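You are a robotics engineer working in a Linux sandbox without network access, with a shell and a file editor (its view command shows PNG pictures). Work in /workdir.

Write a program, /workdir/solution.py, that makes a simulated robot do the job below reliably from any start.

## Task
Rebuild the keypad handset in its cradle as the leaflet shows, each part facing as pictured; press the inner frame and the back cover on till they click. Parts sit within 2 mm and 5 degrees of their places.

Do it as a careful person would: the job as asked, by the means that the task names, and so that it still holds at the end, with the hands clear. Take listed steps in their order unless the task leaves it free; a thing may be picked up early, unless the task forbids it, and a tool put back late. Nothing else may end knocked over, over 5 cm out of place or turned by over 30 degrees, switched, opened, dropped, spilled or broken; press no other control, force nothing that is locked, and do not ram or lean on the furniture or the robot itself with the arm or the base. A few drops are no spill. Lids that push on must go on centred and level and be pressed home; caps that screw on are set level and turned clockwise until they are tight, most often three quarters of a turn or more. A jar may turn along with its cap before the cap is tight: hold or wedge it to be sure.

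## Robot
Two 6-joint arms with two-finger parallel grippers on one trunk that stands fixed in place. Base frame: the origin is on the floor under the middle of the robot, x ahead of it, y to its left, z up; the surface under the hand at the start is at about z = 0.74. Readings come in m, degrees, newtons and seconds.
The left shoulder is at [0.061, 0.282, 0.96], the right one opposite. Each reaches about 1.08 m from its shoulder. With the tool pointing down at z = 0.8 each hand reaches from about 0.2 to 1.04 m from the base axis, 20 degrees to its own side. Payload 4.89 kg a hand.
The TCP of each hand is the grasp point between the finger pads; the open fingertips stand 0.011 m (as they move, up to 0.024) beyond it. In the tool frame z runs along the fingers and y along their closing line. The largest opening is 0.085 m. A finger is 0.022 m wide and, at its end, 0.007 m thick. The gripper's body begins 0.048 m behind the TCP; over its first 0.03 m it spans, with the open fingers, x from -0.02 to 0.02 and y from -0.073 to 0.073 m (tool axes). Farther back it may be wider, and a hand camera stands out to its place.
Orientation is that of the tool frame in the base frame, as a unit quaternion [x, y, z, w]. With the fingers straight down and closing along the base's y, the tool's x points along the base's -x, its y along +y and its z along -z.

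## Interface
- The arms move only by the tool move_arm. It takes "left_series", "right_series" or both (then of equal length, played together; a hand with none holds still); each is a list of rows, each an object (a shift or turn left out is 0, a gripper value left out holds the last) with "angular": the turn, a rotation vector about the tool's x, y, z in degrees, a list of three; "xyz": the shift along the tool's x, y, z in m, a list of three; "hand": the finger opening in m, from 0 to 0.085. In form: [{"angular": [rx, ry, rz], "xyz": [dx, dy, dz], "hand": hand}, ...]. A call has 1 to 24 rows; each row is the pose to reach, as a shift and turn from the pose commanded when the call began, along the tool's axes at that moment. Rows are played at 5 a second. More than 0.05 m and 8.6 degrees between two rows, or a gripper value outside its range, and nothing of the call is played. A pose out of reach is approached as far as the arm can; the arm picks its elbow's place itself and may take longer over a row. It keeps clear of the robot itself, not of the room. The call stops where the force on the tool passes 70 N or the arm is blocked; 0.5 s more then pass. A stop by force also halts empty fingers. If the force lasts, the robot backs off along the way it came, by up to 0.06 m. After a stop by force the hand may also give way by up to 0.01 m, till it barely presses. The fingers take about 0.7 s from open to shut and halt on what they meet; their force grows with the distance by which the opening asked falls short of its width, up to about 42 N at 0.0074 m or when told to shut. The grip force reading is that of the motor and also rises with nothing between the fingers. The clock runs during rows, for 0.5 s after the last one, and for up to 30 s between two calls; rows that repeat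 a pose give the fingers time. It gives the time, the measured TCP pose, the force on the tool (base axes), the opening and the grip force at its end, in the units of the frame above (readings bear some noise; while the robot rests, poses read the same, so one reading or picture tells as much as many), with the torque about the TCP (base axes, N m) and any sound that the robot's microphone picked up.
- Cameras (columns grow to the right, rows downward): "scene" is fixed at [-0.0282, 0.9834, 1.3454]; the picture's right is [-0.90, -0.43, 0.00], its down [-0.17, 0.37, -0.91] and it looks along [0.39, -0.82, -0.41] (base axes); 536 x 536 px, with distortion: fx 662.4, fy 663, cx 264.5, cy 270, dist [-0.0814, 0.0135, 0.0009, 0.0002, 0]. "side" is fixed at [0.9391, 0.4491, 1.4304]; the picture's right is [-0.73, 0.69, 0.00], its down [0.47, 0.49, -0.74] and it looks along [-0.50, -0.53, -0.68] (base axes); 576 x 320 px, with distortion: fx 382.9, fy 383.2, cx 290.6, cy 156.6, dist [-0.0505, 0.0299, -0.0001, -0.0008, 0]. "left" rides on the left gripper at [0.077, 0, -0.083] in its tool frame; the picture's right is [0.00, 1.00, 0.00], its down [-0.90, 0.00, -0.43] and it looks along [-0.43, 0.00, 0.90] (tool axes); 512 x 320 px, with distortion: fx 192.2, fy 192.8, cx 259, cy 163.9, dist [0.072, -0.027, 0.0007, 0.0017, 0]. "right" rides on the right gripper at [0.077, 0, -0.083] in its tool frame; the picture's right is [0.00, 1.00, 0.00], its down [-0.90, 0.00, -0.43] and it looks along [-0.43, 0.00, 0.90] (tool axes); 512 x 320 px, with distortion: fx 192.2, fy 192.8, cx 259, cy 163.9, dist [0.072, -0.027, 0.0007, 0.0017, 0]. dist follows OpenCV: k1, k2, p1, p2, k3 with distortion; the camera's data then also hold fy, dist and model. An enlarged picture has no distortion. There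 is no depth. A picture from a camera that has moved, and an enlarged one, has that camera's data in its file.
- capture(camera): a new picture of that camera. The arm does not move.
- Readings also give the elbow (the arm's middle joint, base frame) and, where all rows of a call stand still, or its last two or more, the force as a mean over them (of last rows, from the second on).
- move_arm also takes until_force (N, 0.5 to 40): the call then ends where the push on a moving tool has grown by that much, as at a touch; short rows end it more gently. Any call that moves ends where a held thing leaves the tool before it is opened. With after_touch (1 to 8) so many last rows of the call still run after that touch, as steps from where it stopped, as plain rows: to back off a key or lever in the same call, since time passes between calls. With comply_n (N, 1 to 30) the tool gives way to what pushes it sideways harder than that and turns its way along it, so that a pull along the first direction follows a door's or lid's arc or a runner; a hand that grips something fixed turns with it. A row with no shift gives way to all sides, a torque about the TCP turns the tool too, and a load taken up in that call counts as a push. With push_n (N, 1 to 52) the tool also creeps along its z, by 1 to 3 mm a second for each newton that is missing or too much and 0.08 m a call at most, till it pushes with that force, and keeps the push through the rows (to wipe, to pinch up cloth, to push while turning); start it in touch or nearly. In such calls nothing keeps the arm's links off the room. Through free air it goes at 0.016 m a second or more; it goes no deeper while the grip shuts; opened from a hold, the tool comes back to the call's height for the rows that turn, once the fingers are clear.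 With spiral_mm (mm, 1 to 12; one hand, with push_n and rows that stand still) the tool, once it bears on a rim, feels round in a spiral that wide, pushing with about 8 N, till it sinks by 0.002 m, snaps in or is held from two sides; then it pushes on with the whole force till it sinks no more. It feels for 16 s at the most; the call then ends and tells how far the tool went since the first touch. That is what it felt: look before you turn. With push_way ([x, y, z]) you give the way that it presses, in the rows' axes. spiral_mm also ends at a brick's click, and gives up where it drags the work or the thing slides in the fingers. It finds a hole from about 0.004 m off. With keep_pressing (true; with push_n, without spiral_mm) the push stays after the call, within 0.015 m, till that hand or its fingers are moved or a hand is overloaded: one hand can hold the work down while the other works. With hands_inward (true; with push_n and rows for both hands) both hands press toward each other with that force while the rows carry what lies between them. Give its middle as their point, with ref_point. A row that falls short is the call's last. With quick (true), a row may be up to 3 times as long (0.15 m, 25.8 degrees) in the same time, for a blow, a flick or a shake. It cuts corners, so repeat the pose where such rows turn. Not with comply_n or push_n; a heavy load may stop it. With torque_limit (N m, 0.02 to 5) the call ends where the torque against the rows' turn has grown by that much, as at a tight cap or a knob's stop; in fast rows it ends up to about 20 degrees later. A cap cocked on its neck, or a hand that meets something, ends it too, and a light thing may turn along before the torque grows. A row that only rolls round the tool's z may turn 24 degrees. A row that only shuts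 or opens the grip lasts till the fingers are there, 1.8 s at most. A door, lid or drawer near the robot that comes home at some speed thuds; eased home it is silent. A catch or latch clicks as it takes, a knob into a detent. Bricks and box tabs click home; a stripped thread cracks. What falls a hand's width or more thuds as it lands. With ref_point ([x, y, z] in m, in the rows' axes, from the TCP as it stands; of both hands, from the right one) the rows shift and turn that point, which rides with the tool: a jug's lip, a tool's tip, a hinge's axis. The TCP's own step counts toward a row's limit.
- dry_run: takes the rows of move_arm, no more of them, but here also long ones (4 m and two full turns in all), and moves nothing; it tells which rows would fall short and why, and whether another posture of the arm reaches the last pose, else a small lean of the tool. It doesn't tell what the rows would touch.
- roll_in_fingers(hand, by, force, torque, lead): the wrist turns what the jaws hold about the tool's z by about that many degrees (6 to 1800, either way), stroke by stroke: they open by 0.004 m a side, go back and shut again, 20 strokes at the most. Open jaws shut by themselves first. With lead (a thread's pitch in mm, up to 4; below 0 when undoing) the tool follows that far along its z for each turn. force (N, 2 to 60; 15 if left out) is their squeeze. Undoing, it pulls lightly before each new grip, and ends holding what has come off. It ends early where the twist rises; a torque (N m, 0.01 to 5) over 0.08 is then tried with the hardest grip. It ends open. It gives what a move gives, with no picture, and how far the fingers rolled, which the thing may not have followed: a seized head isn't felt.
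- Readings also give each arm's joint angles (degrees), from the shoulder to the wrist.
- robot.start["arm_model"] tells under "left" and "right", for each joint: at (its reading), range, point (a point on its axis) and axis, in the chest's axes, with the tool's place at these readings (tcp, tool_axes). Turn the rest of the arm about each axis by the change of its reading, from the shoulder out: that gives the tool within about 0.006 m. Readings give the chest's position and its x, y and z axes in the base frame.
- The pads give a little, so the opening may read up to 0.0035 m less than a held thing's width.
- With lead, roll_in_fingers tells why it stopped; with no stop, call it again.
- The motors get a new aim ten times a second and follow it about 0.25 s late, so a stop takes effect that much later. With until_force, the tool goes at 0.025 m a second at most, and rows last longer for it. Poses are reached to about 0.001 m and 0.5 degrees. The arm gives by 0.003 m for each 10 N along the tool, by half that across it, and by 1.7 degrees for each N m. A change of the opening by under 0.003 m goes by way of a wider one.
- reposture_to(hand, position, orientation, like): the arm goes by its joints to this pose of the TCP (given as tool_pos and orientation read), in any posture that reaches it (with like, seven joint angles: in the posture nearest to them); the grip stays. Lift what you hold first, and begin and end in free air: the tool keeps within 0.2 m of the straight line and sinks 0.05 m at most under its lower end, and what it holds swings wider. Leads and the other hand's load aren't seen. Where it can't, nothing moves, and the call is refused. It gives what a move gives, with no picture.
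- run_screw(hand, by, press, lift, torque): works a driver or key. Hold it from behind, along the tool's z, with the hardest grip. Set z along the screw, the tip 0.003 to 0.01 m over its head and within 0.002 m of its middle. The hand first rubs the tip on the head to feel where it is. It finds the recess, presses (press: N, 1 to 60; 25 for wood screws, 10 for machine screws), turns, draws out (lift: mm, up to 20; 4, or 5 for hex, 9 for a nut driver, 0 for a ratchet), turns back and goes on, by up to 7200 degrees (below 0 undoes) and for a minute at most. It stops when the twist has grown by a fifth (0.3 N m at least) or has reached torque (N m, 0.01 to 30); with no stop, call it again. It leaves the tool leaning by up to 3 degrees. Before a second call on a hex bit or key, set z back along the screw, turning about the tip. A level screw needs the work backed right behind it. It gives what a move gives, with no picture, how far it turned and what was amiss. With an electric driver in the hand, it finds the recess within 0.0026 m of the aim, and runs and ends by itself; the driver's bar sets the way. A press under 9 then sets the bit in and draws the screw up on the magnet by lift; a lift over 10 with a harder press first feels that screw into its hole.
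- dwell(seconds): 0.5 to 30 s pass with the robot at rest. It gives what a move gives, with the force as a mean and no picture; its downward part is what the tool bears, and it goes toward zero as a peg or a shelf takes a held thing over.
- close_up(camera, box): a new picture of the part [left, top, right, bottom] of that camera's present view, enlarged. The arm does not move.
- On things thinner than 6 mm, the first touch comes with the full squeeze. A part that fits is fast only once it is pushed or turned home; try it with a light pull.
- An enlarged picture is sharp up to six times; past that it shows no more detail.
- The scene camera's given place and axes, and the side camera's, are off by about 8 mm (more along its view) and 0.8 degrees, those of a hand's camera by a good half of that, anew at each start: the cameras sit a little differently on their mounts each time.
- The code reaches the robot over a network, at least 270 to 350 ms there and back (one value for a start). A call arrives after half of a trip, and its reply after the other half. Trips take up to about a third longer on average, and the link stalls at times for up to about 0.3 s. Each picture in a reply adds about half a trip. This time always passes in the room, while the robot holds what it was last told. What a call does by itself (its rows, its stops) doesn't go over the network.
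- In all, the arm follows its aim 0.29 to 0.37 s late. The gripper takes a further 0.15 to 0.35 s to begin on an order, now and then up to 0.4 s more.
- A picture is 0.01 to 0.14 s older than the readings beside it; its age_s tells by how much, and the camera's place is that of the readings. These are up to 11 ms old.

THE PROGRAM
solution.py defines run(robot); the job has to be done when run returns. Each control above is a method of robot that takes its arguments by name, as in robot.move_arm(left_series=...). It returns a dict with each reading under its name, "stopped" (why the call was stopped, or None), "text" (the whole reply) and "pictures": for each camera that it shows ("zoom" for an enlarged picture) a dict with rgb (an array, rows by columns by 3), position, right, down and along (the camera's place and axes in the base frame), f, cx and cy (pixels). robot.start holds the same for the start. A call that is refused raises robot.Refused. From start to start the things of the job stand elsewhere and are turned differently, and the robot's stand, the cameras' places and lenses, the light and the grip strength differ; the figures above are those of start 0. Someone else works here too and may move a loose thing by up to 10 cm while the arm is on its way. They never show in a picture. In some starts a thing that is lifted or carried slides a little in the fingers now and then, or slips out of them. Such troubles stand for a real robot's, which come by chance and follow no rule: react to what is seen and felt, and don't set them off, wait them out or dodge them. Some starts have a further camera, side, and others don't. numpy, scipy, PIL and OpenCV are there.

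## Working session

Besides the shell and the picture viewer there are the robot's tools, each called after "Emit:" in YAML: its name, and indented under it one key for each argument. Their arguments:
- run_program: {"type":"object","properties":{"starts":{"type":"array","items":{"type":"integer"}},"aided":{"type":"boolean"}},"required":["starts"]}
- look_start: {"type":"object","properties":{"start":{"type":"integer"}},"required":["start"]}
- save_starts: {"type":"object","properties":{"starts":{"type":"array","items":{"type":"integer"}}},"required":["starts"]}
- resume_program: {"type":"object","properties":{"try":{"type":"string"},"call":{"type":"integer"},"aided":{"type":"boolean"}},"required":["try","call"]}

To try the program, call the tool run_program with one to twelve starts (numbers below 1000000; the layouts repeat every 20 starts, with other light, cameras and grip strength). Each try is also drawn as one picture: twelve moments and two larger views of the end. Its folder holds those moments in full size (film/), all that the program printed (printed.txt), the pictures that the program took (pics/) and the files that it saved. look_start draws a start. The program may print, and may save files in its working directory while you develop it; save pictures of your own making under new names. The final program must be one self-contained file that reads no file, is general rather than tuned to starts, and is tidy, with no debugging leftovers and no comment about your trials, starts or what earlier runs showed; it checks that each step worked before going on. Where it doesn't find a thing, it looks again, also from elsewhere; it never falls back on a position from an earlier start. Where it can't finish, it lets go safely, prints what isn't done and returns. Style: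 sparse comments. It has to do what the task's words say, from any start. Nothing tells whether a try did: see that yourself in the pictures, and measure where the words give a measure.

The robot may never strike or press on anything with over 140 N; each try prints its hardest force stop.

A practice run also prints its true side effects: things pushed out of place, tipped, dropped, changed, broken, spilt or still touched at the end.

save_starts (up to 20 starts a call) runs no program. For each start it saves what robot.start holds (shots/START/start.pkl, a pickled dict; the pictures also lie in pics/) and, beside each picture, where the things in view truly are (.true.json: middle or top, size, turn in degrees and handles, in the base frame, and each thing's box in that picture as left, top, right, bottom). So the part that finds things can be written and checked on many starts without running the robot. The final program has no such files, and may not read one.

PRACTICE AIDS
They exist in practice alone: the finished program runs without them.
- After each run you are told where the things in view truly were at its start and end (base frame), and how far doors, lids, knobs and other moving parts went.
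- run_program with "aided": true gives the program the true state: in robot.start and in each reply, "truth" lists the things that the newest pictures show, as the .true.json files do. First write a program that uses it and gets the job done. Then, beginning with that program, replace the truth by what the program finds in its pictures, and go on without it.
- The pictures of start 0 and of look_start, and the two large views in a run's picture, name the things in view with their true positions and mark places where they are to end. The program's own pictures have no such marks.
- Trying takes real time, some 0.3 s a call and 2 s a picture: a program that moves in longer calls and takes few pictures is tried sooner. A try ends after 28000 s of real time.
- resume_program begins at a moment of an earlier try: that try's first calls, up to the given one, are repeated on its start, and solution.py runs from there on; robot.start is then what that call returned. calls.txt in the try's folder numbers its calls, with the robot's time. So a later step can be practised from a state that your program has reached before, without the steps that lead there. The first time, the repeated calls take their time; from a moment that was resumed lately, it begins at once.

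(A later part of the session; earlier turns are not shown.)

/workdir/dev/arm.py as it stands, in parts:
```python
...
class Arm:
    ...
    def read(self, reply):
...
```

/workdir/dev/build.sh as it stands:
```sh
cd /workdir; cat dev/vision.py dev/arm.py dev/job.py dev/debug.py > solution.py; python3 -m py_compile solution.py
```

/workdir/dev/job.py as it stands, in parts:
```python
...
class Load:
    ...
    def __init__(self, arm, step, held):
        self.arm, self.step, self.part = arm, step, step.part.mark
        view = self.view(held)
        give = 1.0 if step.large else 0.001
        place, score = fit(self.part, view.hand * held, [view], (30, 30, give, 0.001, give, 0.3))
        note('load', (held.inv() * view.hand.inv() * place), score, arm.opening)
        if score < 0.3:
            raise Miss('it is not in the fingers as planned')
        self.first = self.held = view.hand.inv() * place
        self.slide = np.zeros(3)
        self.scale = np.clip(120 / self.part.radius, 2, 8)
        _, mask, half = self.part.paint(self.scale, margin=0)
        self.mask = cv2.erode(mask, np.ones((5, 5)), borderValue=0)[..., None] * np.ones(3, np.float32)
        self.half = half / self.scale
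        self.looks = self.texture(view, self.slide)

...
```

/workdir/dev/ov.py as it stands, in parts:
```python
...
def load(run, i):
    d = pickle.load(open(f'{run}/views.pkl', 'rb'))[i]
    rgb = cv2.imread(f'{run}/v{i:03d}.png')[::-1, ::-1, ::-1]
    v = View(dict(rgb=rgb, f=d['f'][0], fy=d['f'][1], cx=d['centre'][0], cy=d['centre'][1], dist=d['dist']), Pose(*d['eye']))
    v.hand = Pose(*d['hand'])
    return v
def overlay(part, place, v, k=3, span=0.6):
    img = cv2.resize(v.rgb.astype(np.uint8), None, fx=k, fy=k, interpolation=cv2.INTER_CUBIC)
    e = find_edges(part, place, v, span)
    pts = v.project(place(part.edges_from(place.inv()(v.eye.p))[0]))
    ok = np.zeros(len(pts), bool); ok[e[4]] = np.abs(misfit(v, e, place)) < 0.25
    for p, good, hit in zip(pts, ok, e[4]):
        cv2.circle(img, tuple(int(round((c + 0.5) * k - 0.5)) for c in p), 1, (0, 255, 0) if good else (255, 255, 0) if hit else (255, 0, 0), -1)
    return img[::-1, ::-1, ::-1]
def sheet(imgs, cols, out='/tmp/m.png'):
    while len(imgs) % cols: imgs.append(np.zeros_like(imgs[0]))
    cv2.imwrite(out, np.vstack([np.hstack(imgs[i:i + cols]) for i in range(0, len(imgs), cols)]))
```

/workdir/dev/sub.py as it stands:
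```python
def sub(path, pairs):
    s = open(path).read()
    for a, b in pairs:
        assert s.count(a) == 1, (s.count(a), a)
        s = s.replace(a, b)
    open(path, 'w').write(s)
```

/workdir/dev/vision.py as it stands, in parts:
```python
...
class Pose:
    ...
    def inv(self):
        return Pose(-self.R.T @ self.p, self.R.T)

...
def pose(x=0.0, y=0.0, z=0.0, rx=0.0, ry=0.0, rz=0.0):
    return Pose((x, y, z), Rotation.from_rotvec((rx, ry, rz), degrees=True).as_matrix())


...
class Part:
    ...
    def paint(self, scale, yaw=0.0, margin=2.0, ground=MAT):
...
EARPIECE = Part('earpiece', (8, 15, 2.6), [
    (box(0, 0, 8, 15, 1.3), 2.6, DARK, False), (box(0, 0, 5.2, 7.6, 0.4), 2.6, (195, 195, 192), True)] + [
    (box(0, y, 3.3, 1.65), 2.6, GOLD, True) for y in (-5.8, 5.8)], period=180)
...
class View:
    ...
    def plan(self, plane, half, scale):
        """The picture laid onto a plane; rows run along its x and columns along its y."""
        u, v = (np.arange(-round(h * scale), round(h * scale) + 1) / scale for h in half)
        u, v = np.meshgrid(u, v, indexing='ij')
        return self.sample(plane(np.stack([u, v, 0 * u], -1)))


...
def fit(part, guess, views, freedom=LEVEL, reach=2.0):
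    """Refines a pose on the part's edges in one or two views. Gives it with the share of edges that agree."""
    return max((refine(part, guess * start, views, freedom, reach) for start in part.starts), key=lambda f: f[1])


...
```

```bash
cd /workdir && cat dev/vision.py; cat /tmp/t8.py
```

```text
"""Rebuilds the keypad handset in its cradle. Lengths are in mm, angles in degrees."""
import cv2
import numpy as np
from scipy.ndimage import gaussian_filter1d
from scipy.optimize import least_squares, minimize
from scipy.spatial.transform import Rotation


# ---------------------------------------------------------------- geometry

class Pose:
    def __init__(self, p=(0, 0, 0), R=np.eye(3)):
        self.p, self.R = np.array(p, float), np.array(R, float)

    def __mul__(self, other):
        return Pose(self.R @ other.p + self.p, self.R @ other.R)

    def __call__(self, points):
        return np.asarray(points, float) @ self.R.T + self.p

    def inv(self):
        return Pose(-self.R.T @ self.p, self.R.T)

    def moved(self, x=0.0, y=0.0, z=0.0):
        return Pose(self.p + (x, y, z), self.R)

    @property
    def yaw(self):
        return np.degrees(np.arctan2(self.R[1, 0] - self.R[0, 1], self.R[0, 0] + self.R[1, 1]))

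    @property
    def tilt(self):
        return np.degrees(np.arccos(np.clip(self.R[2, 2], -1, 1)))

    @property
    def turn(self):
        return Rotation.from_matrix(self.R).as_rotvec(degrees=True)


def pose(x=0.0, y=0.0, z=0.0, rx=0.0, ry=0.0, rz=0.0):
    return Pose((x, y, z), Rotation.from_rotvec((rx, ry, rz), degrees=True).as_matrix())


def wrap(angle, period=360.0):
    return (angle + period / 2) % period - period / 2


def norm(v):
    return float(np.linalg.norm(v))


# ---------------------------------------------------------------- the parts
# A part's frame has x toward the handset's top, y to the left, and z up from its underside.

MAT, BLUE, DARK, GOLD = (95, 160, 115), (62, 98, 185), (58, 58, 58), (240, 195, 100)
WHITE, ORANGE, RED, GREY = (235, 232, 220), (235, 145, 60), (228, 85, 72), (130, 130, 130)


def box(x, y, lx, ly, corner=0.0):
    a, b = lx / 2, ly / 2
    ring = [(a, b - corner), (a - corner, b), (corner - a, b), (-a, b - corner)]
    return np.array(ring + [(-u, -v) for u, v in ring]) + (x, y)


def oval(x, y, rx, ry=None):
    t = np.linspace(0, 2 * np.pi, 48, endpoint=False)
    return np.stack([x + rx * np.cos(t), y + (ry or rx) * np.sin(t)], 1)


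class Part:
    """Coloured patches (outline, height, colour, sharp); the first is the part's own outline."""

    def __init__(self, name, size, patches, period=360, rim=None, ground=MAT, hidden=()):
        self.name, self.size, self.patches, self.period = name, np.array(size, float), patches, period
        self.face = patches[0][1]
        self.radius = norm(self.size[:2]) / 2
        self.rim, self.mark, self.starts = rim, self, [pose()]
        self._sample_edges(ground, hidden)

    def paint(self, scale, yaw=0.0, margin=2.0, ground=MAT):
        turn = pose(rz=yaw).R[:2, :2]
        half = np.ceil((np.abs(self.patches[0][0] @ turn.T).max(0) + margin) * scale).astype(int)
        rows, cols = 2 * half + 1
        fine = 4
        image = np.full((rows * fine, cols * fine, 3), ground, np.uint8)
        mask = np.zeros(image.shape[:2], np.uint8)
        for outline, _, colour, _ in self.patches:
            corners = (outline @ turn.T * scale + half + 0.5) * fine - 0.5
            corners = [np.round(corners[:, ::-1] * 16).astype(np.int32)]
            cv2.fillPoly(image, corners, colour, shift=4)
            cv2.fillPoly(mask, corners, 255, shift=4)
        shrink = lambda a: cv2.resize(a, (cols, rows), interpolation=cv2.INTER_AREA).astype(np.float32)
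        return shrink(image), shrink(mask) / 255, half

    def _sample_edges(self, ground, hidden):
        image, _, half = self.paint(8, ground=ground)
        colour_at = lambda q: image[tuple(np.round(q * 8 + half).astype(int).T)]
        found = []
        for index, (outline, z, _, sharp) in enumerate(self.patches):
            if not sharp:
                continue
            closed = np.vstack([outline, outline[:1]])
            way = np.r_[0, np.cumsum(np.linalg.norm(np.diff(closed, axis=0), axis=1))]
            at = lambda s: np.stack([np.interp(s % way[-1], way, closed[:, k]) for k in (0, 1)], 1)
            s = np.arange(0.1, way[-1], np.clip(way[-1] / 50, 0.5, 2.0))
            q, before, after = at(s), at(s - 0.35), at(s + 0.35)
            tangent = (after - before) / np.linalg.norm(after - before, axis=1)[:, None]
            normal = tangent[:, ::-1] * (1, -1)
            step = colour_at(q - 0.35 * normal) - colour_at(q + 0.35 * normal)
            keep = (np.linalg.norm(before + after - 2 * q, axis=1) < 0.15) & (np.linalg.norm(step, axis=1) > 30)
            found.append(np.c_[q, np.full(len(q), z), normal, np.zeros(len(q)), step, np.full(len(q), index)][keep])
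        found = np.vstack(found)
        for middle, half in hidden:
            found = found[(np.abs(found[:, :2] - middle) > half).any(1)]
        self.points, self.normals, self.steps, self.owner = found[:, :3], found[:, 3:6], found[:, 6:9], found[:, 9]

    def edges_from(self, eye):
        """Edge points as seen from eye, and which are clear: a wall shows its foot or its top, or mirrors."""
        points, clear = self.points.copy(), np.ones(len(self.points), bool)
        if self.rim:
            own = self.owner == 0
            facing = np.einsum('ij,ij->i', eye - points, self.normals)[own] / abs(eye[2])
            points[own, 2] = np.where(facing > 0, *self.rim)
            clear[own] = (facing < 0.02) | (facing > 0.3) | (self.face < 10)
        return points, clear


SHELL = Part('front shell', (116, 50, 9), [
    (box(0, 0, 116, 50, 3), 2.0, BLUE, False), (box(19.55, 0, 38.8, 32.9, 0.2), 2.0, DARK, True),
    (box(48.5, 0, 1.8, 10), 2.0, DARK, False)] + [
    (box(-10.1 - 7.9 * i, y, 6.8, 11, 0.3), 2.0, DARK, True) for i in range(5) for y in (-12, 0, 12)])
EARPIECE = Part('earpiece', (8, 15, 2.6), [
    (box(0, 0, 8, 15, 1.3), 2.6, DARK, False), (box(0, 0, 5.2, 7.6, 0.4), 2.6, (195, 195, 192), True)] + [
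    (box(0, y, 3.3, 1.65), 2.6, GOLD, True) for y in (-5.8, 5.8)], period=180)
DISPLAY = Part('display', (44, 36, 2.8), [
    (box(0, 0, 44, 36, 0.5), 2.8, (208, 206, 200), True), (box(-15.5, 0, 11.9, 22), 2.8, ORANGE, True),
    (box(-12.55, 0, 2.7, 17.1), 2.8, (230, 190, 100), False), (box(3, 0, 6.4, 18.2), 2.8, (250, 250, 248), True),
    (box(3.2, 0, 4.6, 15.6), 2.8, (150, 150, 148), False), (box(12.5, 0, 4, 20.5), 2.8, (155, 154, 150), False)],
    rim=(0.3, 2.4))
KEYPAD = Part('keypad', (42, 38, 2.8), [
    (box(0, 0, 42, 38, 1.5), 2.8, WHITE, False), (box(15.1, 13, 5.9, 8.4, 0.5), 2.8, (80, 175, 100), True),
    (box(15.1, -13, 5.9, 8.4, 0.5), 2.8, RED, True), (oval(15.2, 0, 5.1, 6.5), 2.8, GREY, False),
    (oval(15.2, 0, 4.4, 5.8), 2.8, WHITE, True)] + [
    (oval(5.2 - 7.27 * i, y, 1.15), 2.8, (115, 115, 115), True) for i in range(4) for y in (-12, 0, 12)])
PINS = [(49, 17), (49, -17), (-51, 15), (-51, -15)]
BOARD = Part('main board', (108.4, 44, 1.2), [
    (box(0.15, 0, 108.4, 44, 1.5), 1.2, (62, 135, 82), False), (box(7.7, 0, 19.7, 31.7, 0.3), 1.2, WHITE, True),
    (box(-14.6, 5.65, 18.6, 20.3, 0.3), 1.2, WHITE, True), (box(-12.4, -11.95, 9.9, 9.7), 1.2, DARK, True),
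    (box(-50.35, 0, 7.4, 10.6), 1.2, WHITE, True)] + [
    (oval(x, y, 3.15), 1.2, GOLD, True) for x, y in PINS] + [
    (oval(x, y, 1.9), 1.2, (45, 85, 60), False) for x, y in PINS])
MOTOR = Part('vibration motor', (12, 12, 3.2), [
    (oval(0, 0, 6), 3.2, (205, 205, 200), False), (oval(0, 0, 4.45), 3.2, RED, True)], period=0)
RING = [(oval(0, 0, 2.58), 6.7, (140, 135, 130), True), (oval(0, 0, 2.02), 6.7, (35, 35, 35), True)]
CAMERA = Part('camera', (10, 10, 6.7), [(box(0, 0, 9.8, 9.8, 0.5), 4.2, (45, 45, 45), True)] + RING,
              period=90, rim=(0.2, 3.9))
# Its black body does not show between the fingers or in its socket.
CAMERA.mark = Part('lens', (10, 10, 6.7), [(box(0, 0, 9.8, 9.8, 0.5), 4.2, (45, 45, 45), False)] + RING, period=0)
FRAME = Part('inner frame', (112, 46, 8), [
    (box(0, 0, 112, 46, 2.5), 1.0, GREY, False), (box(39.8, 0, 28.8, 16.2), 1.0, (55, 115, 75), False),
    (box(-4.35, 0, 25.2, 15.3), 1.0, (68, 68, 70), True), (box(14.2, 0, 4.8, 12), 1.0, (175, 175, 170), False)] + [
    (box(x, y, 2.6, 2.5), 1.0, GOLD, True) for x in (1.1, -6.8) for y in (-3.95, 0, 3.95)] + [
    (oval(x, y, 1.9), 1.0, (50, 95, 65), True) for x, y in PINS])
SPEAKER = Part('loudspeaker', (14, 20, 3.6), [
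    (box(0, 0, 14, 20, 1.5), 3.6, DARK, False), (oval(0, 0, 5.36, 7.65), 3.6, (220, 178, 85), True),
    (oval(0, 0, 2.8, 4.0), 3.6, (110, 110, 110), True)], period=180)
SIM = Part('SIM card', (25, 15, 0.8), [
    (np.array([(12.5, -4.5), (12.5, 7.5), (-12.5, 7.5), (-12.5, -7.5), (9.5, -7.5)]), 0.8, (250, 155, 65), True),
    (box(9.6, 2.05, 3.4, 8.9, 0.2), 0.8, (250, 248, 245), True), (box(1.2, 0.1, 5, 7.6), 0.8, (252, 215, 180), False)],
    ground=GREY)
BATTERY = Part('battery', (53, 34, 5), [
    (box(0, 0, 53, 34, 0.8), 5.0, DARK, False), (box(-2.3, 0, 47.4, 32.6, 0.4), 5.0, (220, 182, 50), True)] + [
    (box(24.05, y, 2.5, 2.5, 0.2), 5.0, GOLD, True) for y in (12.2, 8.65, 5.1)] + [
    (box(17, -10.4, 5.6, 2.2), 5.0, DARK, True)])
COVER = Part('back cover', (116, 50, 14), [
    (box(0, 0, 116, 50, 3.5), 14.0, BLUE, True), (oval(47.65, 0, 4.62), 14.1, (190, 190, 190), True),
    (oval(47.65, 0, 3.58), 14.1, (30, 40, 45), True), (box(5, 0, 3.6, 22), 14.0, (130, 150, 205), False)] + [
    (box(-46.8 + 2.333 * i, 2.25 * j - 7.875, 1.25, 1.25), 14.0, (45, 60, 115), True)
    for i in range(4) for j in range(8)], rim=(0.0, 13.2), ground=GREY)
# A fit may catch on the wrong row of keys, contacts or holes, so it starts from several places.
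SHELL.starts += [pose(x) for x in (-7.9, -4, 4, 7.9)]
FRAME.starts += [pose(x, y) for x in (-3.5, 0, 3.5) for y in (-3.9, 0, 3.9) if x or y]
COVER.starts += [pose(x, y) for x, y in ((2, 0), (-2, 0), (0, 1.6), (0, -1.6))]


# ---------------------------------------------------------------- seeing

class View:
    """A picture, the pose of the camera that took it, and its lens."""

    def __init__(self, picture, eye):
        self.rgb, self.eye = picture['rgb'].astype(np.float32), eye
        self.f = np.array([picture['f'], picture.get('fy', picture['f'])])
        self.centre = np.array([picture['cx'], picture['cy']])
        self.dist = picture.get('dist')

    def project(self, points, eye=None):
        q = (eye or self.eye).inv()(points)
        uv = q[..., :2] / np.maximum(q[..., 2:], 1.0)
        if self.dist is not None:
            k1, k2, p1, p2, k3 = self.dist
            x, y = uv[..., 0], uv[..., 1]
            r2 = np.minimum(x * x + y * y, 3.0)
            k = 1 + r2 * (k1 + r2 * (k2 + r2 * k3))
            uv = np.stack([x * k + 2 * p1 * x * y + p2 * (r2 + 2 * x * x),
                           y * k + 2 * p2 * x * y + p1 * (r2 + 2 * y * y)], -1)
        return uv * self.f + self.centre

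    def sample(self, points):
        uv = self.project(points).astype(np.float32)
        rows, cols = self.rgb.shape[:2]
        inside = (uv[..., 0] > 0) & (uv[..., 0] < cols - 1) & (uv[..., 1] > 0) & (uv[..., 1] < rows - 1)
        return cv2.remap(self.rgb, uv[..., 0], uv[..., 1], cv2.INTER_LINEAR, borderMode=cv2.BORDER_REPLICATE), inside

    def plan(self, plane, half, scale):
        """The picture laid onto a plane; rows run along its x and columns along its y."""
        u, v = (np.arange(-round(h * scale), round(h * scale) + 1) / scale for h in half)
        u, v = np.meshgrid(u, v, indexing='ij')
        return self.sample(plane(np.stack([u, v, 0 * u], -1)))


def find_edges(part, place, view, reach):
    """For each edge point in view, the nearest strong step of the right colours across it."""
    points, seen = part.edges_from(place.inv()(view.eye.p))
    tangents = np.cross((0, 0, 1), part.normals)
    pixel = norm(view.eye.p - place.p) / view.f[0]
    gap = max(0.05, pixel / 3)
    blur = max(0.1, 0.8 * pixel)
    across = np.arange(-round((reach + 2 * blur) / gap), round((reach + 2 * blur) / gap) + 1) * gap
    profile = 0.0
    for along in (-0.2, 0.0, 0.2):
        line = (points + along * tangents)[:, None] + across[:, None] * part.normals[:, None]
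        colours, inside = view.sample(place(line))
        profile, seen = profile + colours / 3, seen & inside[:, len(across) // 2]
    signal = np.einsum('ijk,ik->ij', profile, part.steps) / (part.steps ** 2).sum(1)[:, None]
    slope = -gaussian_filter1d(signal, blur / gap, axis=1, order=1, mode='nearest') * 3.5 * blur / gap
    peaks = (slope[:, 1:-1] >= slope[:, :-2]) & (slope[:, 1:-1] > slope[:, 2:]) & (np.abs(across[1:-1]) <= reach)
    merit = np.where(peaks, np.minimum(slope[:, 1:-1], 0.9) * (1 - 0.4 * (across[1:-1] / reach) ** 2), 0)
    best, rows = merit.argmax(1) + 1, np.arange(len(points))
    a, b, c = slope[rows, best - 1], slope[rows, best], slope[rows, best + 1]
    offset = across[best] + gap * np.clip((a - c) / np.minimum(2 * (a - 2 * b + c), -1e-9), -1, 1)
    hit = seen & (merit.max(1) > 0.18)
    at = points + offset[:, None] * part.normals
    uv = view.project(place(at))
    run = view.project(place(at + 0.1 * tangents)) - uv
    normal = run[:, ::-1] * (1, -1) / np.linalg.norm(run, axis=1)[:, None] * pixel
    return points[hit], uv[hit], normal[hit], seen, hit, offset


def misfit(view, edges, place, eye=None):
    points, uv, normal = edges[:3]
    return np.einsum('ij,ij->i', view.project(place(points), eye) - uv, normal)


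LEVEL = (30, 30, 0.001, 0.001, 0.001, 30)
NEAR = (30, 30, 1, 1, 1, 30)
FLAT = (30, 30, 10, 0.001, 0.001, 30)
FREE = (30, 30, 10, 10, 10, 30)


def fit(part, guess, views, freedom=LEVEL, reach=2.0):
    """Refines a pose on the part's edges in one or two views. Gives it with the share of edges that agree."""
    return max((refine(part, guess * start, views, freedom, reach) for start in part.starts), key=lambda f: f[1])


def refine(part, guess, views, freedom, reach):
    freedom = np.array([*freedom, 1.0])
    if not part.period:
        freedom[3:6] = np.minimum(freedom[3:6], (2, 2, 0.001))
    # The rays of two views may pass each other by up to 1 mm.
    aside = np.cross(views[0].eye.p - guess.p, views[-1].eye.p - guess.p)
    aside /= max(norm(aside), 1e-6)
    places = lambda y: [(guess * pose(*y[:6])).moved(*(aside * np.tanh(y[6]) * k)) for k in (-0.5, 0.5)]
    x = np.zeros(7)
    for span in (reach, reach / 2, 0.6, 0.4):
        edges = [find_edges(part, place, view, span) for view, place in zip(views, places(x))]
        if sum(len(e[0]) for e in edges) < 8:
            return guess, 0.0

        def errors(y):
            off = np.concatenate([misfit(*each) for each in zip(views, edges, places(y))]) / (span / 4)
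            return np.r_[off / (1 + off ** 2) ** 0.35, 2 * y / freedom]

        x = least_squares(errors, x, x_scale=np.minimum(freedom, 1), max_nfev=20).x
    agree = [(np.abs(misfit(v, e, place)) < 0.25).sum() / max(e[3].sum(), 0.3 * len(part.points))
             for v, e, place in zip(views, edges, places(x))]
    return guess * pose(*x[:6]), float(min(agree))


GLARES = (0.0, 0.45)


def match(part, view, plane, half, yaws=None, count=1, scale=None):
    """The best places of the part's face in a plane, as (likeness, pose), by template search."""
    scale = scale or float(np.clip(24 / part.radius, 0.6, 2.5))
    if yaws is None:
        yaws = np.arange(0, part.period or 1, np.clip(200 / part.radius, 4, 15))
    sharp = max(1, round(view.f[0] / norm(view.eye.p - plane.p) / scale))
    rows, cols = (2 * round((h + part.radius + 3) * scale) + 1 for h in half)
    image, _ = view.plan(plane, ((rows * sharp - 1) / 2 / sharp / scale, (cols * sharp - 1) / 2 / sharp / scale),
                         scale * sharp)
    image = cv2.resize(image, (cols, rows), interpolation=cv2.INTER_AREA)
    image = tones(image)
    best, angle = np.full((rows, cols), -1.0), np.zeros((rows, cols))
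    for yaw in yaws:
        template, mask, (r, c) = part.paint(scale, yaw)
        weight = np.maximum(mask, 0.35 * cv2.dilate(mask, np.ones((3, 3)), iterations=max(1, round(1.5 * scale))))
        template = cv2.GaussianBlur(template, (0, 0), 0.6)
        glare = (255 - template) * (template.max(-1, keepdims=True) / 255) ** 2
        score = np.full((rows, cols), -1.0)
        score[r:rows - r, c:cols - c] = np.max([likeness(image, tones(template + k * glare), weight)
                                                for k in GLARES], 0)
        angle[score > best] = yaw
        best = np.maximum(best, score)
    found = []
    for _ in range(count):
        r, c = np.unravel_index(best.argmax(), best.shape)
        where = plane * pose((r - rows // 2) / scale, (c - cols // 2) / scale, -part.face, rz=angle[r, c])
        found.append((float(best[r, c]), where))
        cv2.circle(best, (int(c), int(r)), round(part.size[:2].min() * scale * 0.7), -1.0, -1)
    return found


def search(part, guess, view, spread, freedom, swing=12):
    """The best fit to one view near guess, as (pose, share of edges that agree)."""
    yaws = np.linspace(-swing, swing, 2 * round(swing / 3) + 1) if part.period else [0]
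    place = match(part, view, guess * pose(z=part.face), (spread, spread), yaws)[0][1]
    return fit(part, place, [view], freedom)


def crossing(part, place, views, spread):
    """Moves a pose that fits the first view along its ray, to where the second view shows the part."""
    face = (0, 0, part.face)
    other = match(part, views[1], place * pose(*face), (spread, spread), [0])[0][1]
    rays = np.stack([place(face) - views[0].eye.p, views[1].eye.p - other(face)], 1)
    along = np.linalg.lstsq(rays, views[1].eye.p - views[0].eye.p, rcond=None)[0][0]
    return place.moved(*(rays[:, 0] * np.clip(along - 1, -0.25, 0.25)))


LIES = [[pose()], [pose(z=z) for z in (-7, 7, 15)] + [
    pose(z=3, rx=lean * x, ry=lean * y) for lean in (12, 30) for x, y in ((1, 0), (-1, 0), (0, 1), (0, -1))]]


def find(part, guesses, views, spread, swing=12):
    """The part's pose from two views, at whatever height and lean it lies near the guesses; else None."""
    def rate(guess):
        place, score = fit(part, guess, views, FREE)
        return place, score, match(part, views[0], place * pose(z=part.face), (1, 1), [0])[0][0]

    found = [rate(guess) for guess in guesses]
    for lies in LIES:
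        for guess in (guess * lie for guess in guesses for lie in lies if part.period or not lie.tilt):
            seen = search(part, guess, views[0], spread, FREE if part.radius > 25 else LEVEL, swing)[0]
            found.append(rate(crossing(part, seen, views, spread)))
        place, score, alike = max(found, key=lambda f: f[1] + f[2] / 2)
        note('find', part.name, len(found), place, score, alike)
        if score > 0.7 and alike > 0.1:
            break
    return place if score > 0.5 and score + alike / 2 > 0.6 else None


def tones(rgb):
    """Log brightness and two colour differences, which light and shade change little."""
    r, g, b = np.moveaxis(np.log(rgb + 25), -1, 0)
    return np.stack([(r + g + b) / 4, r - g, b - g], -1).astype(np.float32)


def likeness(image, template, weight):
    """1 for a perfect match. A change of brightness or colour cast over the whole patch costs little."""
    total = weight.sum()
    slide = lambda a, b: cv2.matchTemplate(np.ascontiguousarray(a), np.ascontiguousarray(b), cv2.TM_CCORR) / total
    mean = (template * weight[..., None]).sum((0, 1)) / total
    centred = template - mean
    spread = ((centred ** 2).sum(-1) * weight).sum() / total
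    means = np.stack([slide(image[..., k], weight) for k in range(3)], -1)
    variance = slide((image ** 2).sum(-1), weight) - (means ** 2).sum(-1)
    error = variance + spread - 2 * slide(image, centred * weight[..., None])
    error += ((means - mean) ** 2 * (0.25, 0.6, 0.6)).sum(-1)
    return 1 - error / (variance + spread + 0.01)
exec(open('/workdir/dev/ov.py').read())
import re,glob
for name,P in (('earpiece',EARPIECE),('SIM card',SIM)):
  out=[]
  for run in sorted(glob.glob('/workdir/runs/03[5-9]_start*')):
    part=None
    for l in open(run+'/log.txt'):
        m=re.search(r'---- (.*?) \(\(',l)
        if m: part=m[1]
        m=re.search(r'\] before <\[(.*?)\] \[(.*?)\]>',l)
        if m: place=pose(*map(float,(m[1]+' '+m[2]).split()))
        m=re.search(r' v(\d+) \d+s\] load <.*> ([\d.]+)',l)
        if m and part==name:
            v=load(run,int(m[1])); row=[]; ps=[]
            held=v.hand.inv()*place; held.p[1]=0; g=v.hand*held
            for gain in (1,2,1.5):
                v.rgb=v.rgb*gain
                p,s=fit(P,g,[v],(30,30,.001,.001,.001,.3)); row.append(s); ps.append((g.inv()*p).p[:2])
            out.append((row,ps,run[-11:]))
  out.sort(key=lambda r:r[0][0])
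  for r in out[:7]+out[-2:]: print(name,np.round(r[0],2),np.round(r[1],2).tolist(),r[2])
  print(np.min([r[0] for r in out],0),np.median([r[0] for r in out],0))
```

```bash
cd /workdir && sed -n 238,275p dev/job.py; cat dev/debug.py; cat dev/final.py; cat dev/ov.py
```

```text
            self.use(side)
            shells.append(self.again(3, lambda: self.calibrate(shells[-1])))
        self.shell = Pose((*shells[2].p[:2], (shells[1].p[2] + shells[2].p[2]) / 2), shells[2].R)
        self.cruise = self.shell.p[2] + 52

    def again(self, times, action):
        for attempt in range(1, times + 1):
            try:
                return action()
            except Miss as miss:
                note('MISS', miss)
                if attempt == times:
                    raise
                self.let_go()

    def let_go(self):
        """Sets down what the hand may hold, and lifts it clear."""
        arm = self.arm
        if arm.loaded:
            arm.loaded = False
            arm.go(Pose((*arm.at.p[:2], TABLE), arm.at.R), step=4, rest=0, until_force=2)
            arm.release()
        if arm.at.p[2] < self.cruise:
            arm.go(Pose((*arm.at.p[:2], self.cruise), arm.at.R), step=15)

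    # ------------------------------------------------------------ finding things

    def inspect(self, part, guess, ahead=45, margin=18):
        """A close picture from above."""
        height = max(guess.p[2] + 45 + 0.35 * part.radius, self.cruise)
        self.arm.travel(pose(guess.p[0] + ahead, guess.p[1], height), self.cruise, opening=70)
        return self.arm.look_at(part, guess, margin)

    def track(self, hiding=()):
        """Follows the handset, which has some play in its cradle."""
        arm, model = self.arm, handset(self.done, list(hiding))
        if arm.loaded:
            turn = level(arm.at).R


import pickle as _pickle, traceback as _tb
np.set_printoptions(precision=2, suppress=True, linewidth=250)
_LOG = open('log.txt', 'w')
_N = [0, 0.0]
_VIEWS = []
_TRUE = {}

def _fmt(a):
    if isinstance(a, (float, np.floating)): return f'{a:.2f}'
    if isinstance(a, Pose): return f'<{a.p} {a.turn}>'
    if isinstance(a, (list, tuple)): return '(' + ' '.join(_fmt(b) for b in a) + ')'
    return str(a)

def note(*a):
    print(f'[{_N[0]} v{len(_VIEWS) - 1} {_N[1]:.0f}s]', *[_fmt(b) for b in a], file=_LOG, flush=True)

class _Spy:
    def __init__(self, robot):
        self._r, self.start, self.Refused = robot, robot.start, robot.Refused
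        self._f = open('trace.txt', 'w')
    def __getattr__(self, name):
        def call(**kw):
            rep = getattr(self._r, name)(**kw)
            _N[0] += 1
            _N[1] = rep.get('time') or _N[1]
            if name == 'move_arm':
                side = 'left' if 'left_series' in kw else 'right'
                rows = kw[side + '_series']
                extra = [l for l in rep['text'].splitlines() if not l.startswith(('time', 'left_', 'right_', 'chest', 'left joints', 'right joints'))]
                print(_N[0], _N[1], side, len(rows), np.array(rows[-1]['xyz']) * 1000, np.array(rows[-1]['angular']), rows[-1].get('hand'), {k: v for k, v in kw.items() if 'series' not in k}, '->', np.array(rep[side + '_tool_pos']) * 1000, rep[side + '_wrist_force'], rep[side + '_opening'], rep[side + '_finger_force'], extra, file=self._f, flush=True)
                if extra and not (len(extra) == 1 and 'changed by as much' in extra[0]): note('   >>', extra)
            else:
                extra = [l for l in rep['text'].splitlines() if l.startswith(('heard', 'stopped'))]
                if extra: note('   >>', extra)
                print(_N[0], name, kw, extra, file=self._f, flush=True)
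                tr = rep.get('truth')
                if tr:
                    if isinstance(tr, dict): tr = tr.get('things', sum([v for v in tr.values() if isinstance(v, list)], []))
                    for t in tr:
                        key = (tuple(t.get('centre', t.get('top', ()))), t.get('yaw'), t.get('tilt'))
                        if _TRUE.get(t['name']) != key:
                            print('      TRUE', t['name'], np.array(key[0]) * 1000, key[1:], file=self._f, flush=True)
                            _TRUE[t['name']] = key
            return rep
        return call

_look = Arm.look
def _look2(self, *a, **k):
    v = _look(self, *a, **k)
    cv2.imwrite(f'v{len(_VIEWS):03d}.png', v.rgb[::-1, ::-1, ::-1].astype(np.uint8))
    _VIEWS.append(dict(f=v.f, centre=v.centre, dist=v.dist, eye=(v.eye.p, v.eye.R), hand=(v.hand.p, v.hand.R), side=self.side, opening=self.opening, offset=self.offsets[-1][:, 6]))
    _pickle.dump(_VIEWS, open('views.pkl', 'wb'))
    return v
Arm.look = _look2

_run = run
def run(robot):
    try:
        _run(_Spy(robot))
    except Exception:
        note(_tb.format_exc())
        raise
import re
s = ''.join(open(f'/workdir/dev/{n}.py').read() for n in ('vision', 'arm', 'job'))
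s = re.sub(r'( +)if not (arm\.settle\(.*\)):\n +note\(.*\n(?!\1    )', r'\1\2\n', s)
s = re.sub(r'^ +note\(.*\n', '', s, flags=re.M)
s = re.sub(r'except Miss as miss:(?!\n.*miss)', 'except Miss:', s)
assert 'note(' not in s and 'truth' not in s
open('/workdir/solution.py', 'w').write(s)
print(len(s.splitlines()), 'lines; longest', max(map(len, s.splitlines())))
import sys, pickle, numpy as np, cv2
exec(''.join(open(f'/workdir/dev/{n}.py').read() for n in ('vision','arm','job')))
def note(*a): print(*[f'{b:.2f}' if isinstance(b,float) else f'<{b.p} {b.turn}>' if isinstance(b,Pose) else b for b in a])
np.set_printoptions(precision=2, suppress=True, linewidth=200)
def load(run, i):
    d = pickle.load(open(f'{run}/views.pkl', 'rb'))[i]
    rgb = cv2.imread(f'{run}/v{i:03d}.png')[::-1, ::-1, ::-1]
    v = View(dict(rgb=rgb, f=d['f'][0], fy=d['f'][1], cx=d['centre'][0], cy=d['centre'][1], dist=d['dist']), Pose(*d['eye']))
    v.hand = Pose(*d['hand'])
    return v
def overlay(part, place, v, k=3, span=0.6):
    img = cv2.resize(v.rgb.astype(np.uint8), None, fx=k, fy=k, interpolation=cv2.INTER_CUBIC)
    e = find_edges(part, place, v, span)
    pts = v.project(place(part.edges_from(place.inv()(v.eye.p))[0]))
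    ok = np.zeros(len(pts), bool); ok[e[4]] = np.abs(misfit(v, e, place)) < 0.25
    for p, good, hit in zip(pts, ok, e[4]):
        cv2.circle(img, tuple(int(round((c + 0.5) * k - 0.5)) for c in p), 1, (0, 255, 0) if good else (255, 255, 0) if hit else (255, 0, 0), -1)
    return img[::-1, ::-1, ::-1]
def sheet(imgs, cols, out='/tmp/m.png'):
    while len(imgs) % cols: imgs.append(np.zeros_like(imgs[0]))
    cv2.imwrite(out, np.vstack([np.hstack(imgs[i:i + cols]) for i in range(0, len(imgs), cols)]))
```

```bash
cd /workdir && sed -i "s/    part=None\$/    part=None\n    if not __import__('os').path.exists(run+'\/log.txt'): continue/" /tmp/t8.py && time python3 /tmp/t8.py
```

```text
earpiece [0.34 0.94 0.96] [[0.05, -0.07], [0.05, -0.07], [0.05, -0.07]] 036_start26
earpiece [0.44 0.97 0.99] [[-0.33, -0.29], [-0.35, -0.26], [-0.35, -0.26]] 039_start81
earpiece [0.51 1.   1.  ] [[0.07, -0.16], [0.06, -0.17], [0.06, -0.17]] 037_start61
earpiece [0.52 0.92 0.96] [[0.02, -0.35], [0.01, -0.35], [0.01, -0.34]] 39_start112
earpiece [0.61 0.94 0.99] [[0.19, -0.34], [0.19, -0.33], [0.19, -0.32]] 036_start51
earpiece [0.62 0.96 1.  ] [[0.02, 0.78], [0.02, 0.78], [0.02, 0.78]] 036_start48
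earpiece [0.62 0.99 1.  ] [[0.04, 0.04], [0.04, 0.05], [0.04, 0.05]] 039_start77
earpiece [1. 1. 1.] [[0.12, -0.18], [0.12, -0.18], [0.12, -0.18]] 039_start71
earpiece [1. 1. 1.] [[-0.01, -0.31], [-0.01, -0.31], [-0.01, -0.31]] 039_start74
[0.34 0.92 0.96] [0.82 1.   1.  ]
SIM card [0.48 0.68 0.68] [[-0.11, 0.19], [-0.13, 0.25], [-0.13, 0.24]] 035_start50
SIM card [0.48 0.67 0.68] [[0.06, -0.15], [0.06, -0.06], [0.06, -0.04]] 035_start58
SIM card [0.55 0.66 0.67] [[-0.16, 0.0], [-0.15, 0.05], [-0.14, 0.33]] 035_start56
SIM card [0.56 0.65 0.66] [[0.48, 0.02], [0.48, 0.07], [0.49, 0.11]] 037_start64
SIM card [0.56 0.66 0.66] [[0.18, -0.15], [0.18, 0.04], [0.19, 0.04]] 039_start75
SIM card [0.61 0.69 0.71] [[0.28, -0.01], [0.29, 0.3], [0.3, 0.32]] 039_start72
SIM card [0.63 0.65 0.65] [[0.13, 0.12], [0.14, 0.17], [0.14, 0.21]] 035_start48
SIM card [0.71 0.78 0.78] [[0.07, 0.14], [0.07, 0.13], [0.07, 0.13]] 037_start68
SIM card [0.72 0.73 0.74] [[0.14, -0.21], [0.14, -0.17], [0.15, -0.16]] 039_start71
[0.48 0.63 0.65] [0.66 0.69 0.72]
real	0m8.664s
user	0m7.915s
sys	0m0.234s
```

```bash
cd /workdir && grep -n "load\|before\|gripped\|MISS\|calib " runs/039_start81/log.txt | head -30 | cut -c1-220; sed -n 285,312p dev/job.py
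```

```text
2:[16 v6 32s] calib view 1.00
3:[16 v6 32s] calib view 1.00
4:[16 v6 32s] calib view 1.00
5:[16 v6 32s] calib view 1.00
6:[16 v6 32s] calib view 1.00
7:[16 v6 32s] calib view 1.00
8:[21 v6 50s] calib [ 4.59 -3.04  4.44  0.47 -0.19 -0.11 -2.03  3.99  0.13  0.02] <[412.74  50.02 762.13] [0.   0.   0.03]> 0.08 764.13 [-0.39  0.39 -0.21]
9:[36 v12 80s] calib view 1.00
10:[36 v12 80s] calib view 1.00
11:[36 v12 80s] calib view 1.00
12:[36 v12 80s] calib view 1.00
13:[36 v12 80s] calib view 1.00
14:[36 v12 80s] calib view 1.00
15:[40 v12 95s] calib [-2.86  8.07 -2.46  0.18 -0.05  0.1   5.74 -2.68 -0.4  -0.09] <[414.81  49.78 761.73] [ 0.    0.   -0.16]> 0.23 763.73 [ 0.75 -1.22  1.18]
20:[52 v17 117s] before <[489.62 214.81 755.03] [ 0.   0.  -0.2]> 1.00 True 8.00
21:[57 v17 126s] gripped 7.90 12.00 3.66
22:[58 v18 126s] load <[0. 0. 0.] [0. 0. 0.]> 0.00 7.90
23:[58 v18 126s] MISS it is not in the fingers as planned
34:[82 v27 171s] before <[491.01 215.09 755.03] [ 0.    0.   -0.28]> 1.00 True 8.00
35:[87 v27 180s] gripped 8.20 33.10 2.67
47:[113 v36 228s] before <[492.38 213.75 755.03] [ 0.    0.   -0.02]> 1.00 True 8.00
48:[119 v36 238s] gripped 8.00 32.50 2.71
49:[120 v37 238s] load <[1.25 1.5  0.  ] [-0.    0.    0.01]> 0.16 8.00
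50:[120 v37 238s] MISS it is not in the fingers as planned
110:[243 v94 492s] MISS the earpiece was not found
167:[355 v147 732s] MISS the earpiece was not found

    def find_handset(self):
        """Follows the handset, and looks all round for it if it is gone from its place."""
        if self.track():
            return
        model, last = handset(self.done, []), self.shell
        view = self.survey(*last.p[:2], (170, 150))
        for _, self.shell in match(model, view, last * pose(z=model.face), (110, 110), np.arange(-30, 31, 3), count=3):
            if self.track():
                self.middle = self.shell.p[:2]
                return
        self.shell = last
        raise Miss('the handset was not found')

    def locate(self, step):
        """Looks for the part where it left the hand, if it has, and then all over the table."""
        part, sign, aside = step.part, self.arms[step.side].sign, 25 * self.searches
        rest = self.shell.p[2] + (MAT_TOP if part is COVER else STAND_TOP)
        areas = [] if self.lost is None else [(self.lost, np.array([60, 80]))]
        areas += [(self.middle + (x - aside, y * sign + aside), np.array([120, 170]))
                  for x, y in ((0, 210), (0, 20), (0, 400), (-160, 200), (0, -210), (-160, -200), (0, -400))]
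        for (x, y), half in areas:
            self.use('left' if y - self.middle[1] + 100 * sign > 0 else 'right')
            try:
                view = self.survey(x, y, half + (20, 40))
                found = match(part, view, pose(x, y, rest + part.face), half, count=3)
                note('----', part.name, [(round(a, 2), b.p, round(b.yaw)) for a, b in found])
                for guess in (guess for alike, guess in found if alike > 0.2):
```

```bash
cd /workdir && cat > /tmp/t9.py <<'E'
exec(open('/workdir/dev/ov.py').read())
run='runs/039_start81'
imgs=[]
for i,pl in ((18,pose(489.62,214.81,755.03,rz=-0.2)),(37,pose(492.38,213.75,755.03))):
    v=load(run,i); held=v.hand.inv()*pl; held.p[1]=0; g=v.hand*held
    base=v.rgb.copy()
    print(held.p, base.mean(), v.plan(g*pose(z=2.6),(4,7.5),8)[0].mean((0,1)), EARPIECE.paint(8,margin=0)[0].mean((0,1)))
    for gain in (1,2,3):
        v.rgb=base*gain
        p,s=fit(EARPIECE,g,[v],(30,30,.001,.001,.001,.3)); print(i,gain,s,(g.inv()*p).p)
        v.rgb=np.clip(v.rgb,0,255)
        imgs.append(overlay(EARPIECE,p,v,1))
sheet(imgs,3)
E
python3 /tmp/t9.py
```

```text
[  1.99   0.   -23.1 ] 83.29192 [39.59 42.58 32.15] [120.3  119.24 107.65]
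18 1 0.6233766233766234 [-0.48  0.07 -0.  ]
18 2 1.0 [-0.48  0.09 -0.  ]
18 3 1.0 [-0.48  0.09 -0.  ]
[  2.14   0.   -24.02] 83.50532 [36.76 41.44 30.44] [120.3  119.24 107.65]
37 1 0.42857142857142855 [-0.34 -0.29 -0.  ]
37 2 0.974025974025974 [-0.35 -0.26 -0.  ]
37 3 0.987012987012987 [-0.35 -0.26 -0.  ]
```

View /tmp/m.png

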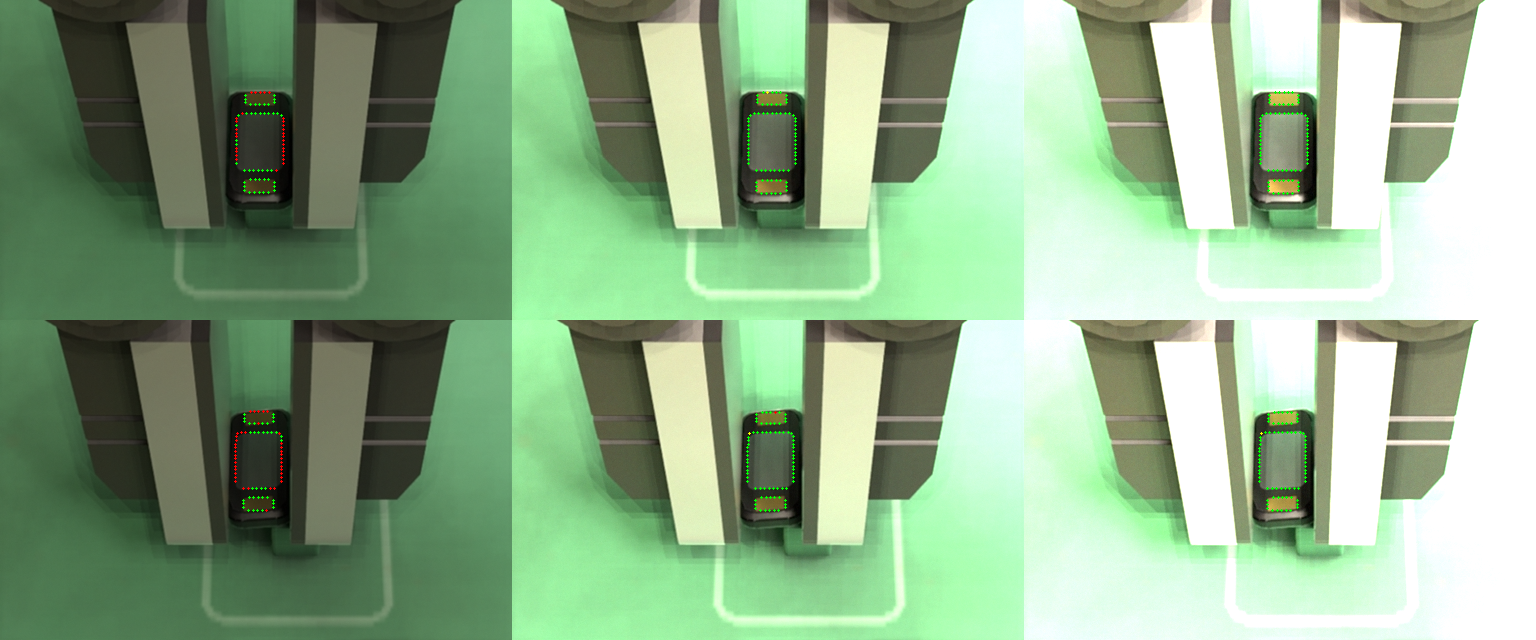

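```bash
cd /workdir && python3 - <<'E'
exec(open('/workdir/dev/sub.py').read())
sub('/workdir/dev/job.py', [("""        place, score = fit(self.part, view.hand * held, [view], (30, 30, give, 0.001, give, 0.3))
""", """        # The fingers may cast a deep shadow on it.
        for gain in (1, 2, 3.5):
            place, score = fit(self.part, view.hand * held, [view.brighter(gain)], (30, 30, give, 0.001, give, 0.3))
            if score > 0.47:
                break
""")])
sub('/workdir/dev/vision.py', [("""    def project(self, points, eye=None):
""", """    def brighter(self, gain):
        view = copy(self)
        view.rgb = self.rgb * gain
        return view

    def project(self, points, eye=None):
"""), ("import cv2\n", "from copy import copy\n\nimport cv2\n")])
E
sh dev/build.sh; cat /tmp/scores.py; python3 /tmp/scores.py 2>&1 | tail -30
```

```text
import re,glob,collections,numpy as np
S=collections.defaultdict(lambda: collections.defaultdict(list))
for f in sorted(glob.glob('runs/03[5-9]*/log.txt')):
    part=None
    for l in open(f):
        m=re.search(r'---- (.*?) \(\(',l)
        if m: part=m[1]
        m=re.search(r'\] (load|before) <.*> ([\d.]+)',l)
        if m: S[part][m[1]].append(float(m[2]))
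        m=re.search(r'\] (in hand|SLID) \[.*\] ([\d.]+)',l)
        if m: S[part]['check'].append(float(m[2]))
        m=re.search(r'\] track <.*> ([\d.]+)',l)
        if m: S[part]['track after'].append(float(m[1]))
for p in S: print(p,{k:sorted(v)[:3]+[round(float(np.median(v)),2)] for k,v in S[p].items()})
None {'track after': [0.79, 0.98, 0.99, 1.0]}
earpiece {'before': [1.0, 1.0, 1.0, 1.0], 'load': [0.0, 0.16, 0.34, 0.82], 'check': [0.74, 0.81, 0.82, 0.91], 'track after': [0.77, 0.94, 0.94, 1.0]}
display {'before': [0.9, 0.91, 0.92, 1.0], 'load': [0.77, 0.78, 0.79, 0.87], 'check': [0.93, 0.93, 0.94, 0.97], 'track after': [0.75, 0.87, 0.88, 0.95]}
keypad {'before': [0.99, 1.0, 1.0, 1.0], 'load': [0.98, 0.99, 1.0, 1.0], 'check': [0.95, 0.95, 0.95, 0.97], 'track after': [0.68, 0.7, 0.72, 0.81]}
main board {'before': [0.96, 0.97, 0.98, 1.0], 'load': [0.86, 0.98, 0.99, 0.99], 'check': [0.89, 0.9, 0.9, 0.95], 'track after': [0.87, 0.87, 0.87, 0.93]}
vibration motor {'before': [0.8, 1.0, 1.0, 1.0], 'load': [0.9, 0.9, 0.94, 1.0], 'check': [0.93, 0.95, 0.95, 0.97], 'track after': [0.77, 0.8, 0.82, 0.87]}
camera {'before': [0.9, 0.9, 0.91, 0.94], 'load': [1.0, 1.0, 1.0, 1.0], 'check': [0.86, 0.86, 0.87, 0.9], 'track after': [0.66, 0.68, 0.69, 0.78]}
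inner frame {'before': [0.82, 0.88, 0.88, 0.95], 'load': [0.81, 0.83, 0.83, 0.9], 'check': [0.67, 0.67, 0.67, 0.77], 'track after': [0.58, 0.59, 0.59, 0.67]}
loudspeaker {'before': [1.0, 1.0, 1.0, 1.0], 'load': [1.0, 1.0, 1.0, 1.0], 'check': [0.95, 0.96, 0.96, 0.97], 'track after': [0.54, 0.55, 0.55, 0.65]}
SIM card {'before': [0.86, 0.88, 0.9, 0.9], 'load': [0.47, 0.49, 0.54, 0.66], 'check': [0.97, 0.97, 0.98, 0.98], 'track after': [0.45, 0.46, 0.48, 0.55]}
battery {'before': [0.87, 0.91, 0.98, 1.0], 'load': [0.78, 0.79, 0.81, 0.95], 'check': [0.93, 0.94, 0.94, 0.96], 'track after': [0.45, 0.45, 0.49, 0.57]}
back cover {'before': [0.69, 0.8, 0.81, 0.93], 'load': [0.59, 0.64, 0.64, 0.86], 'check': [0.74, 0.75, 0.76, 0.88]}
```

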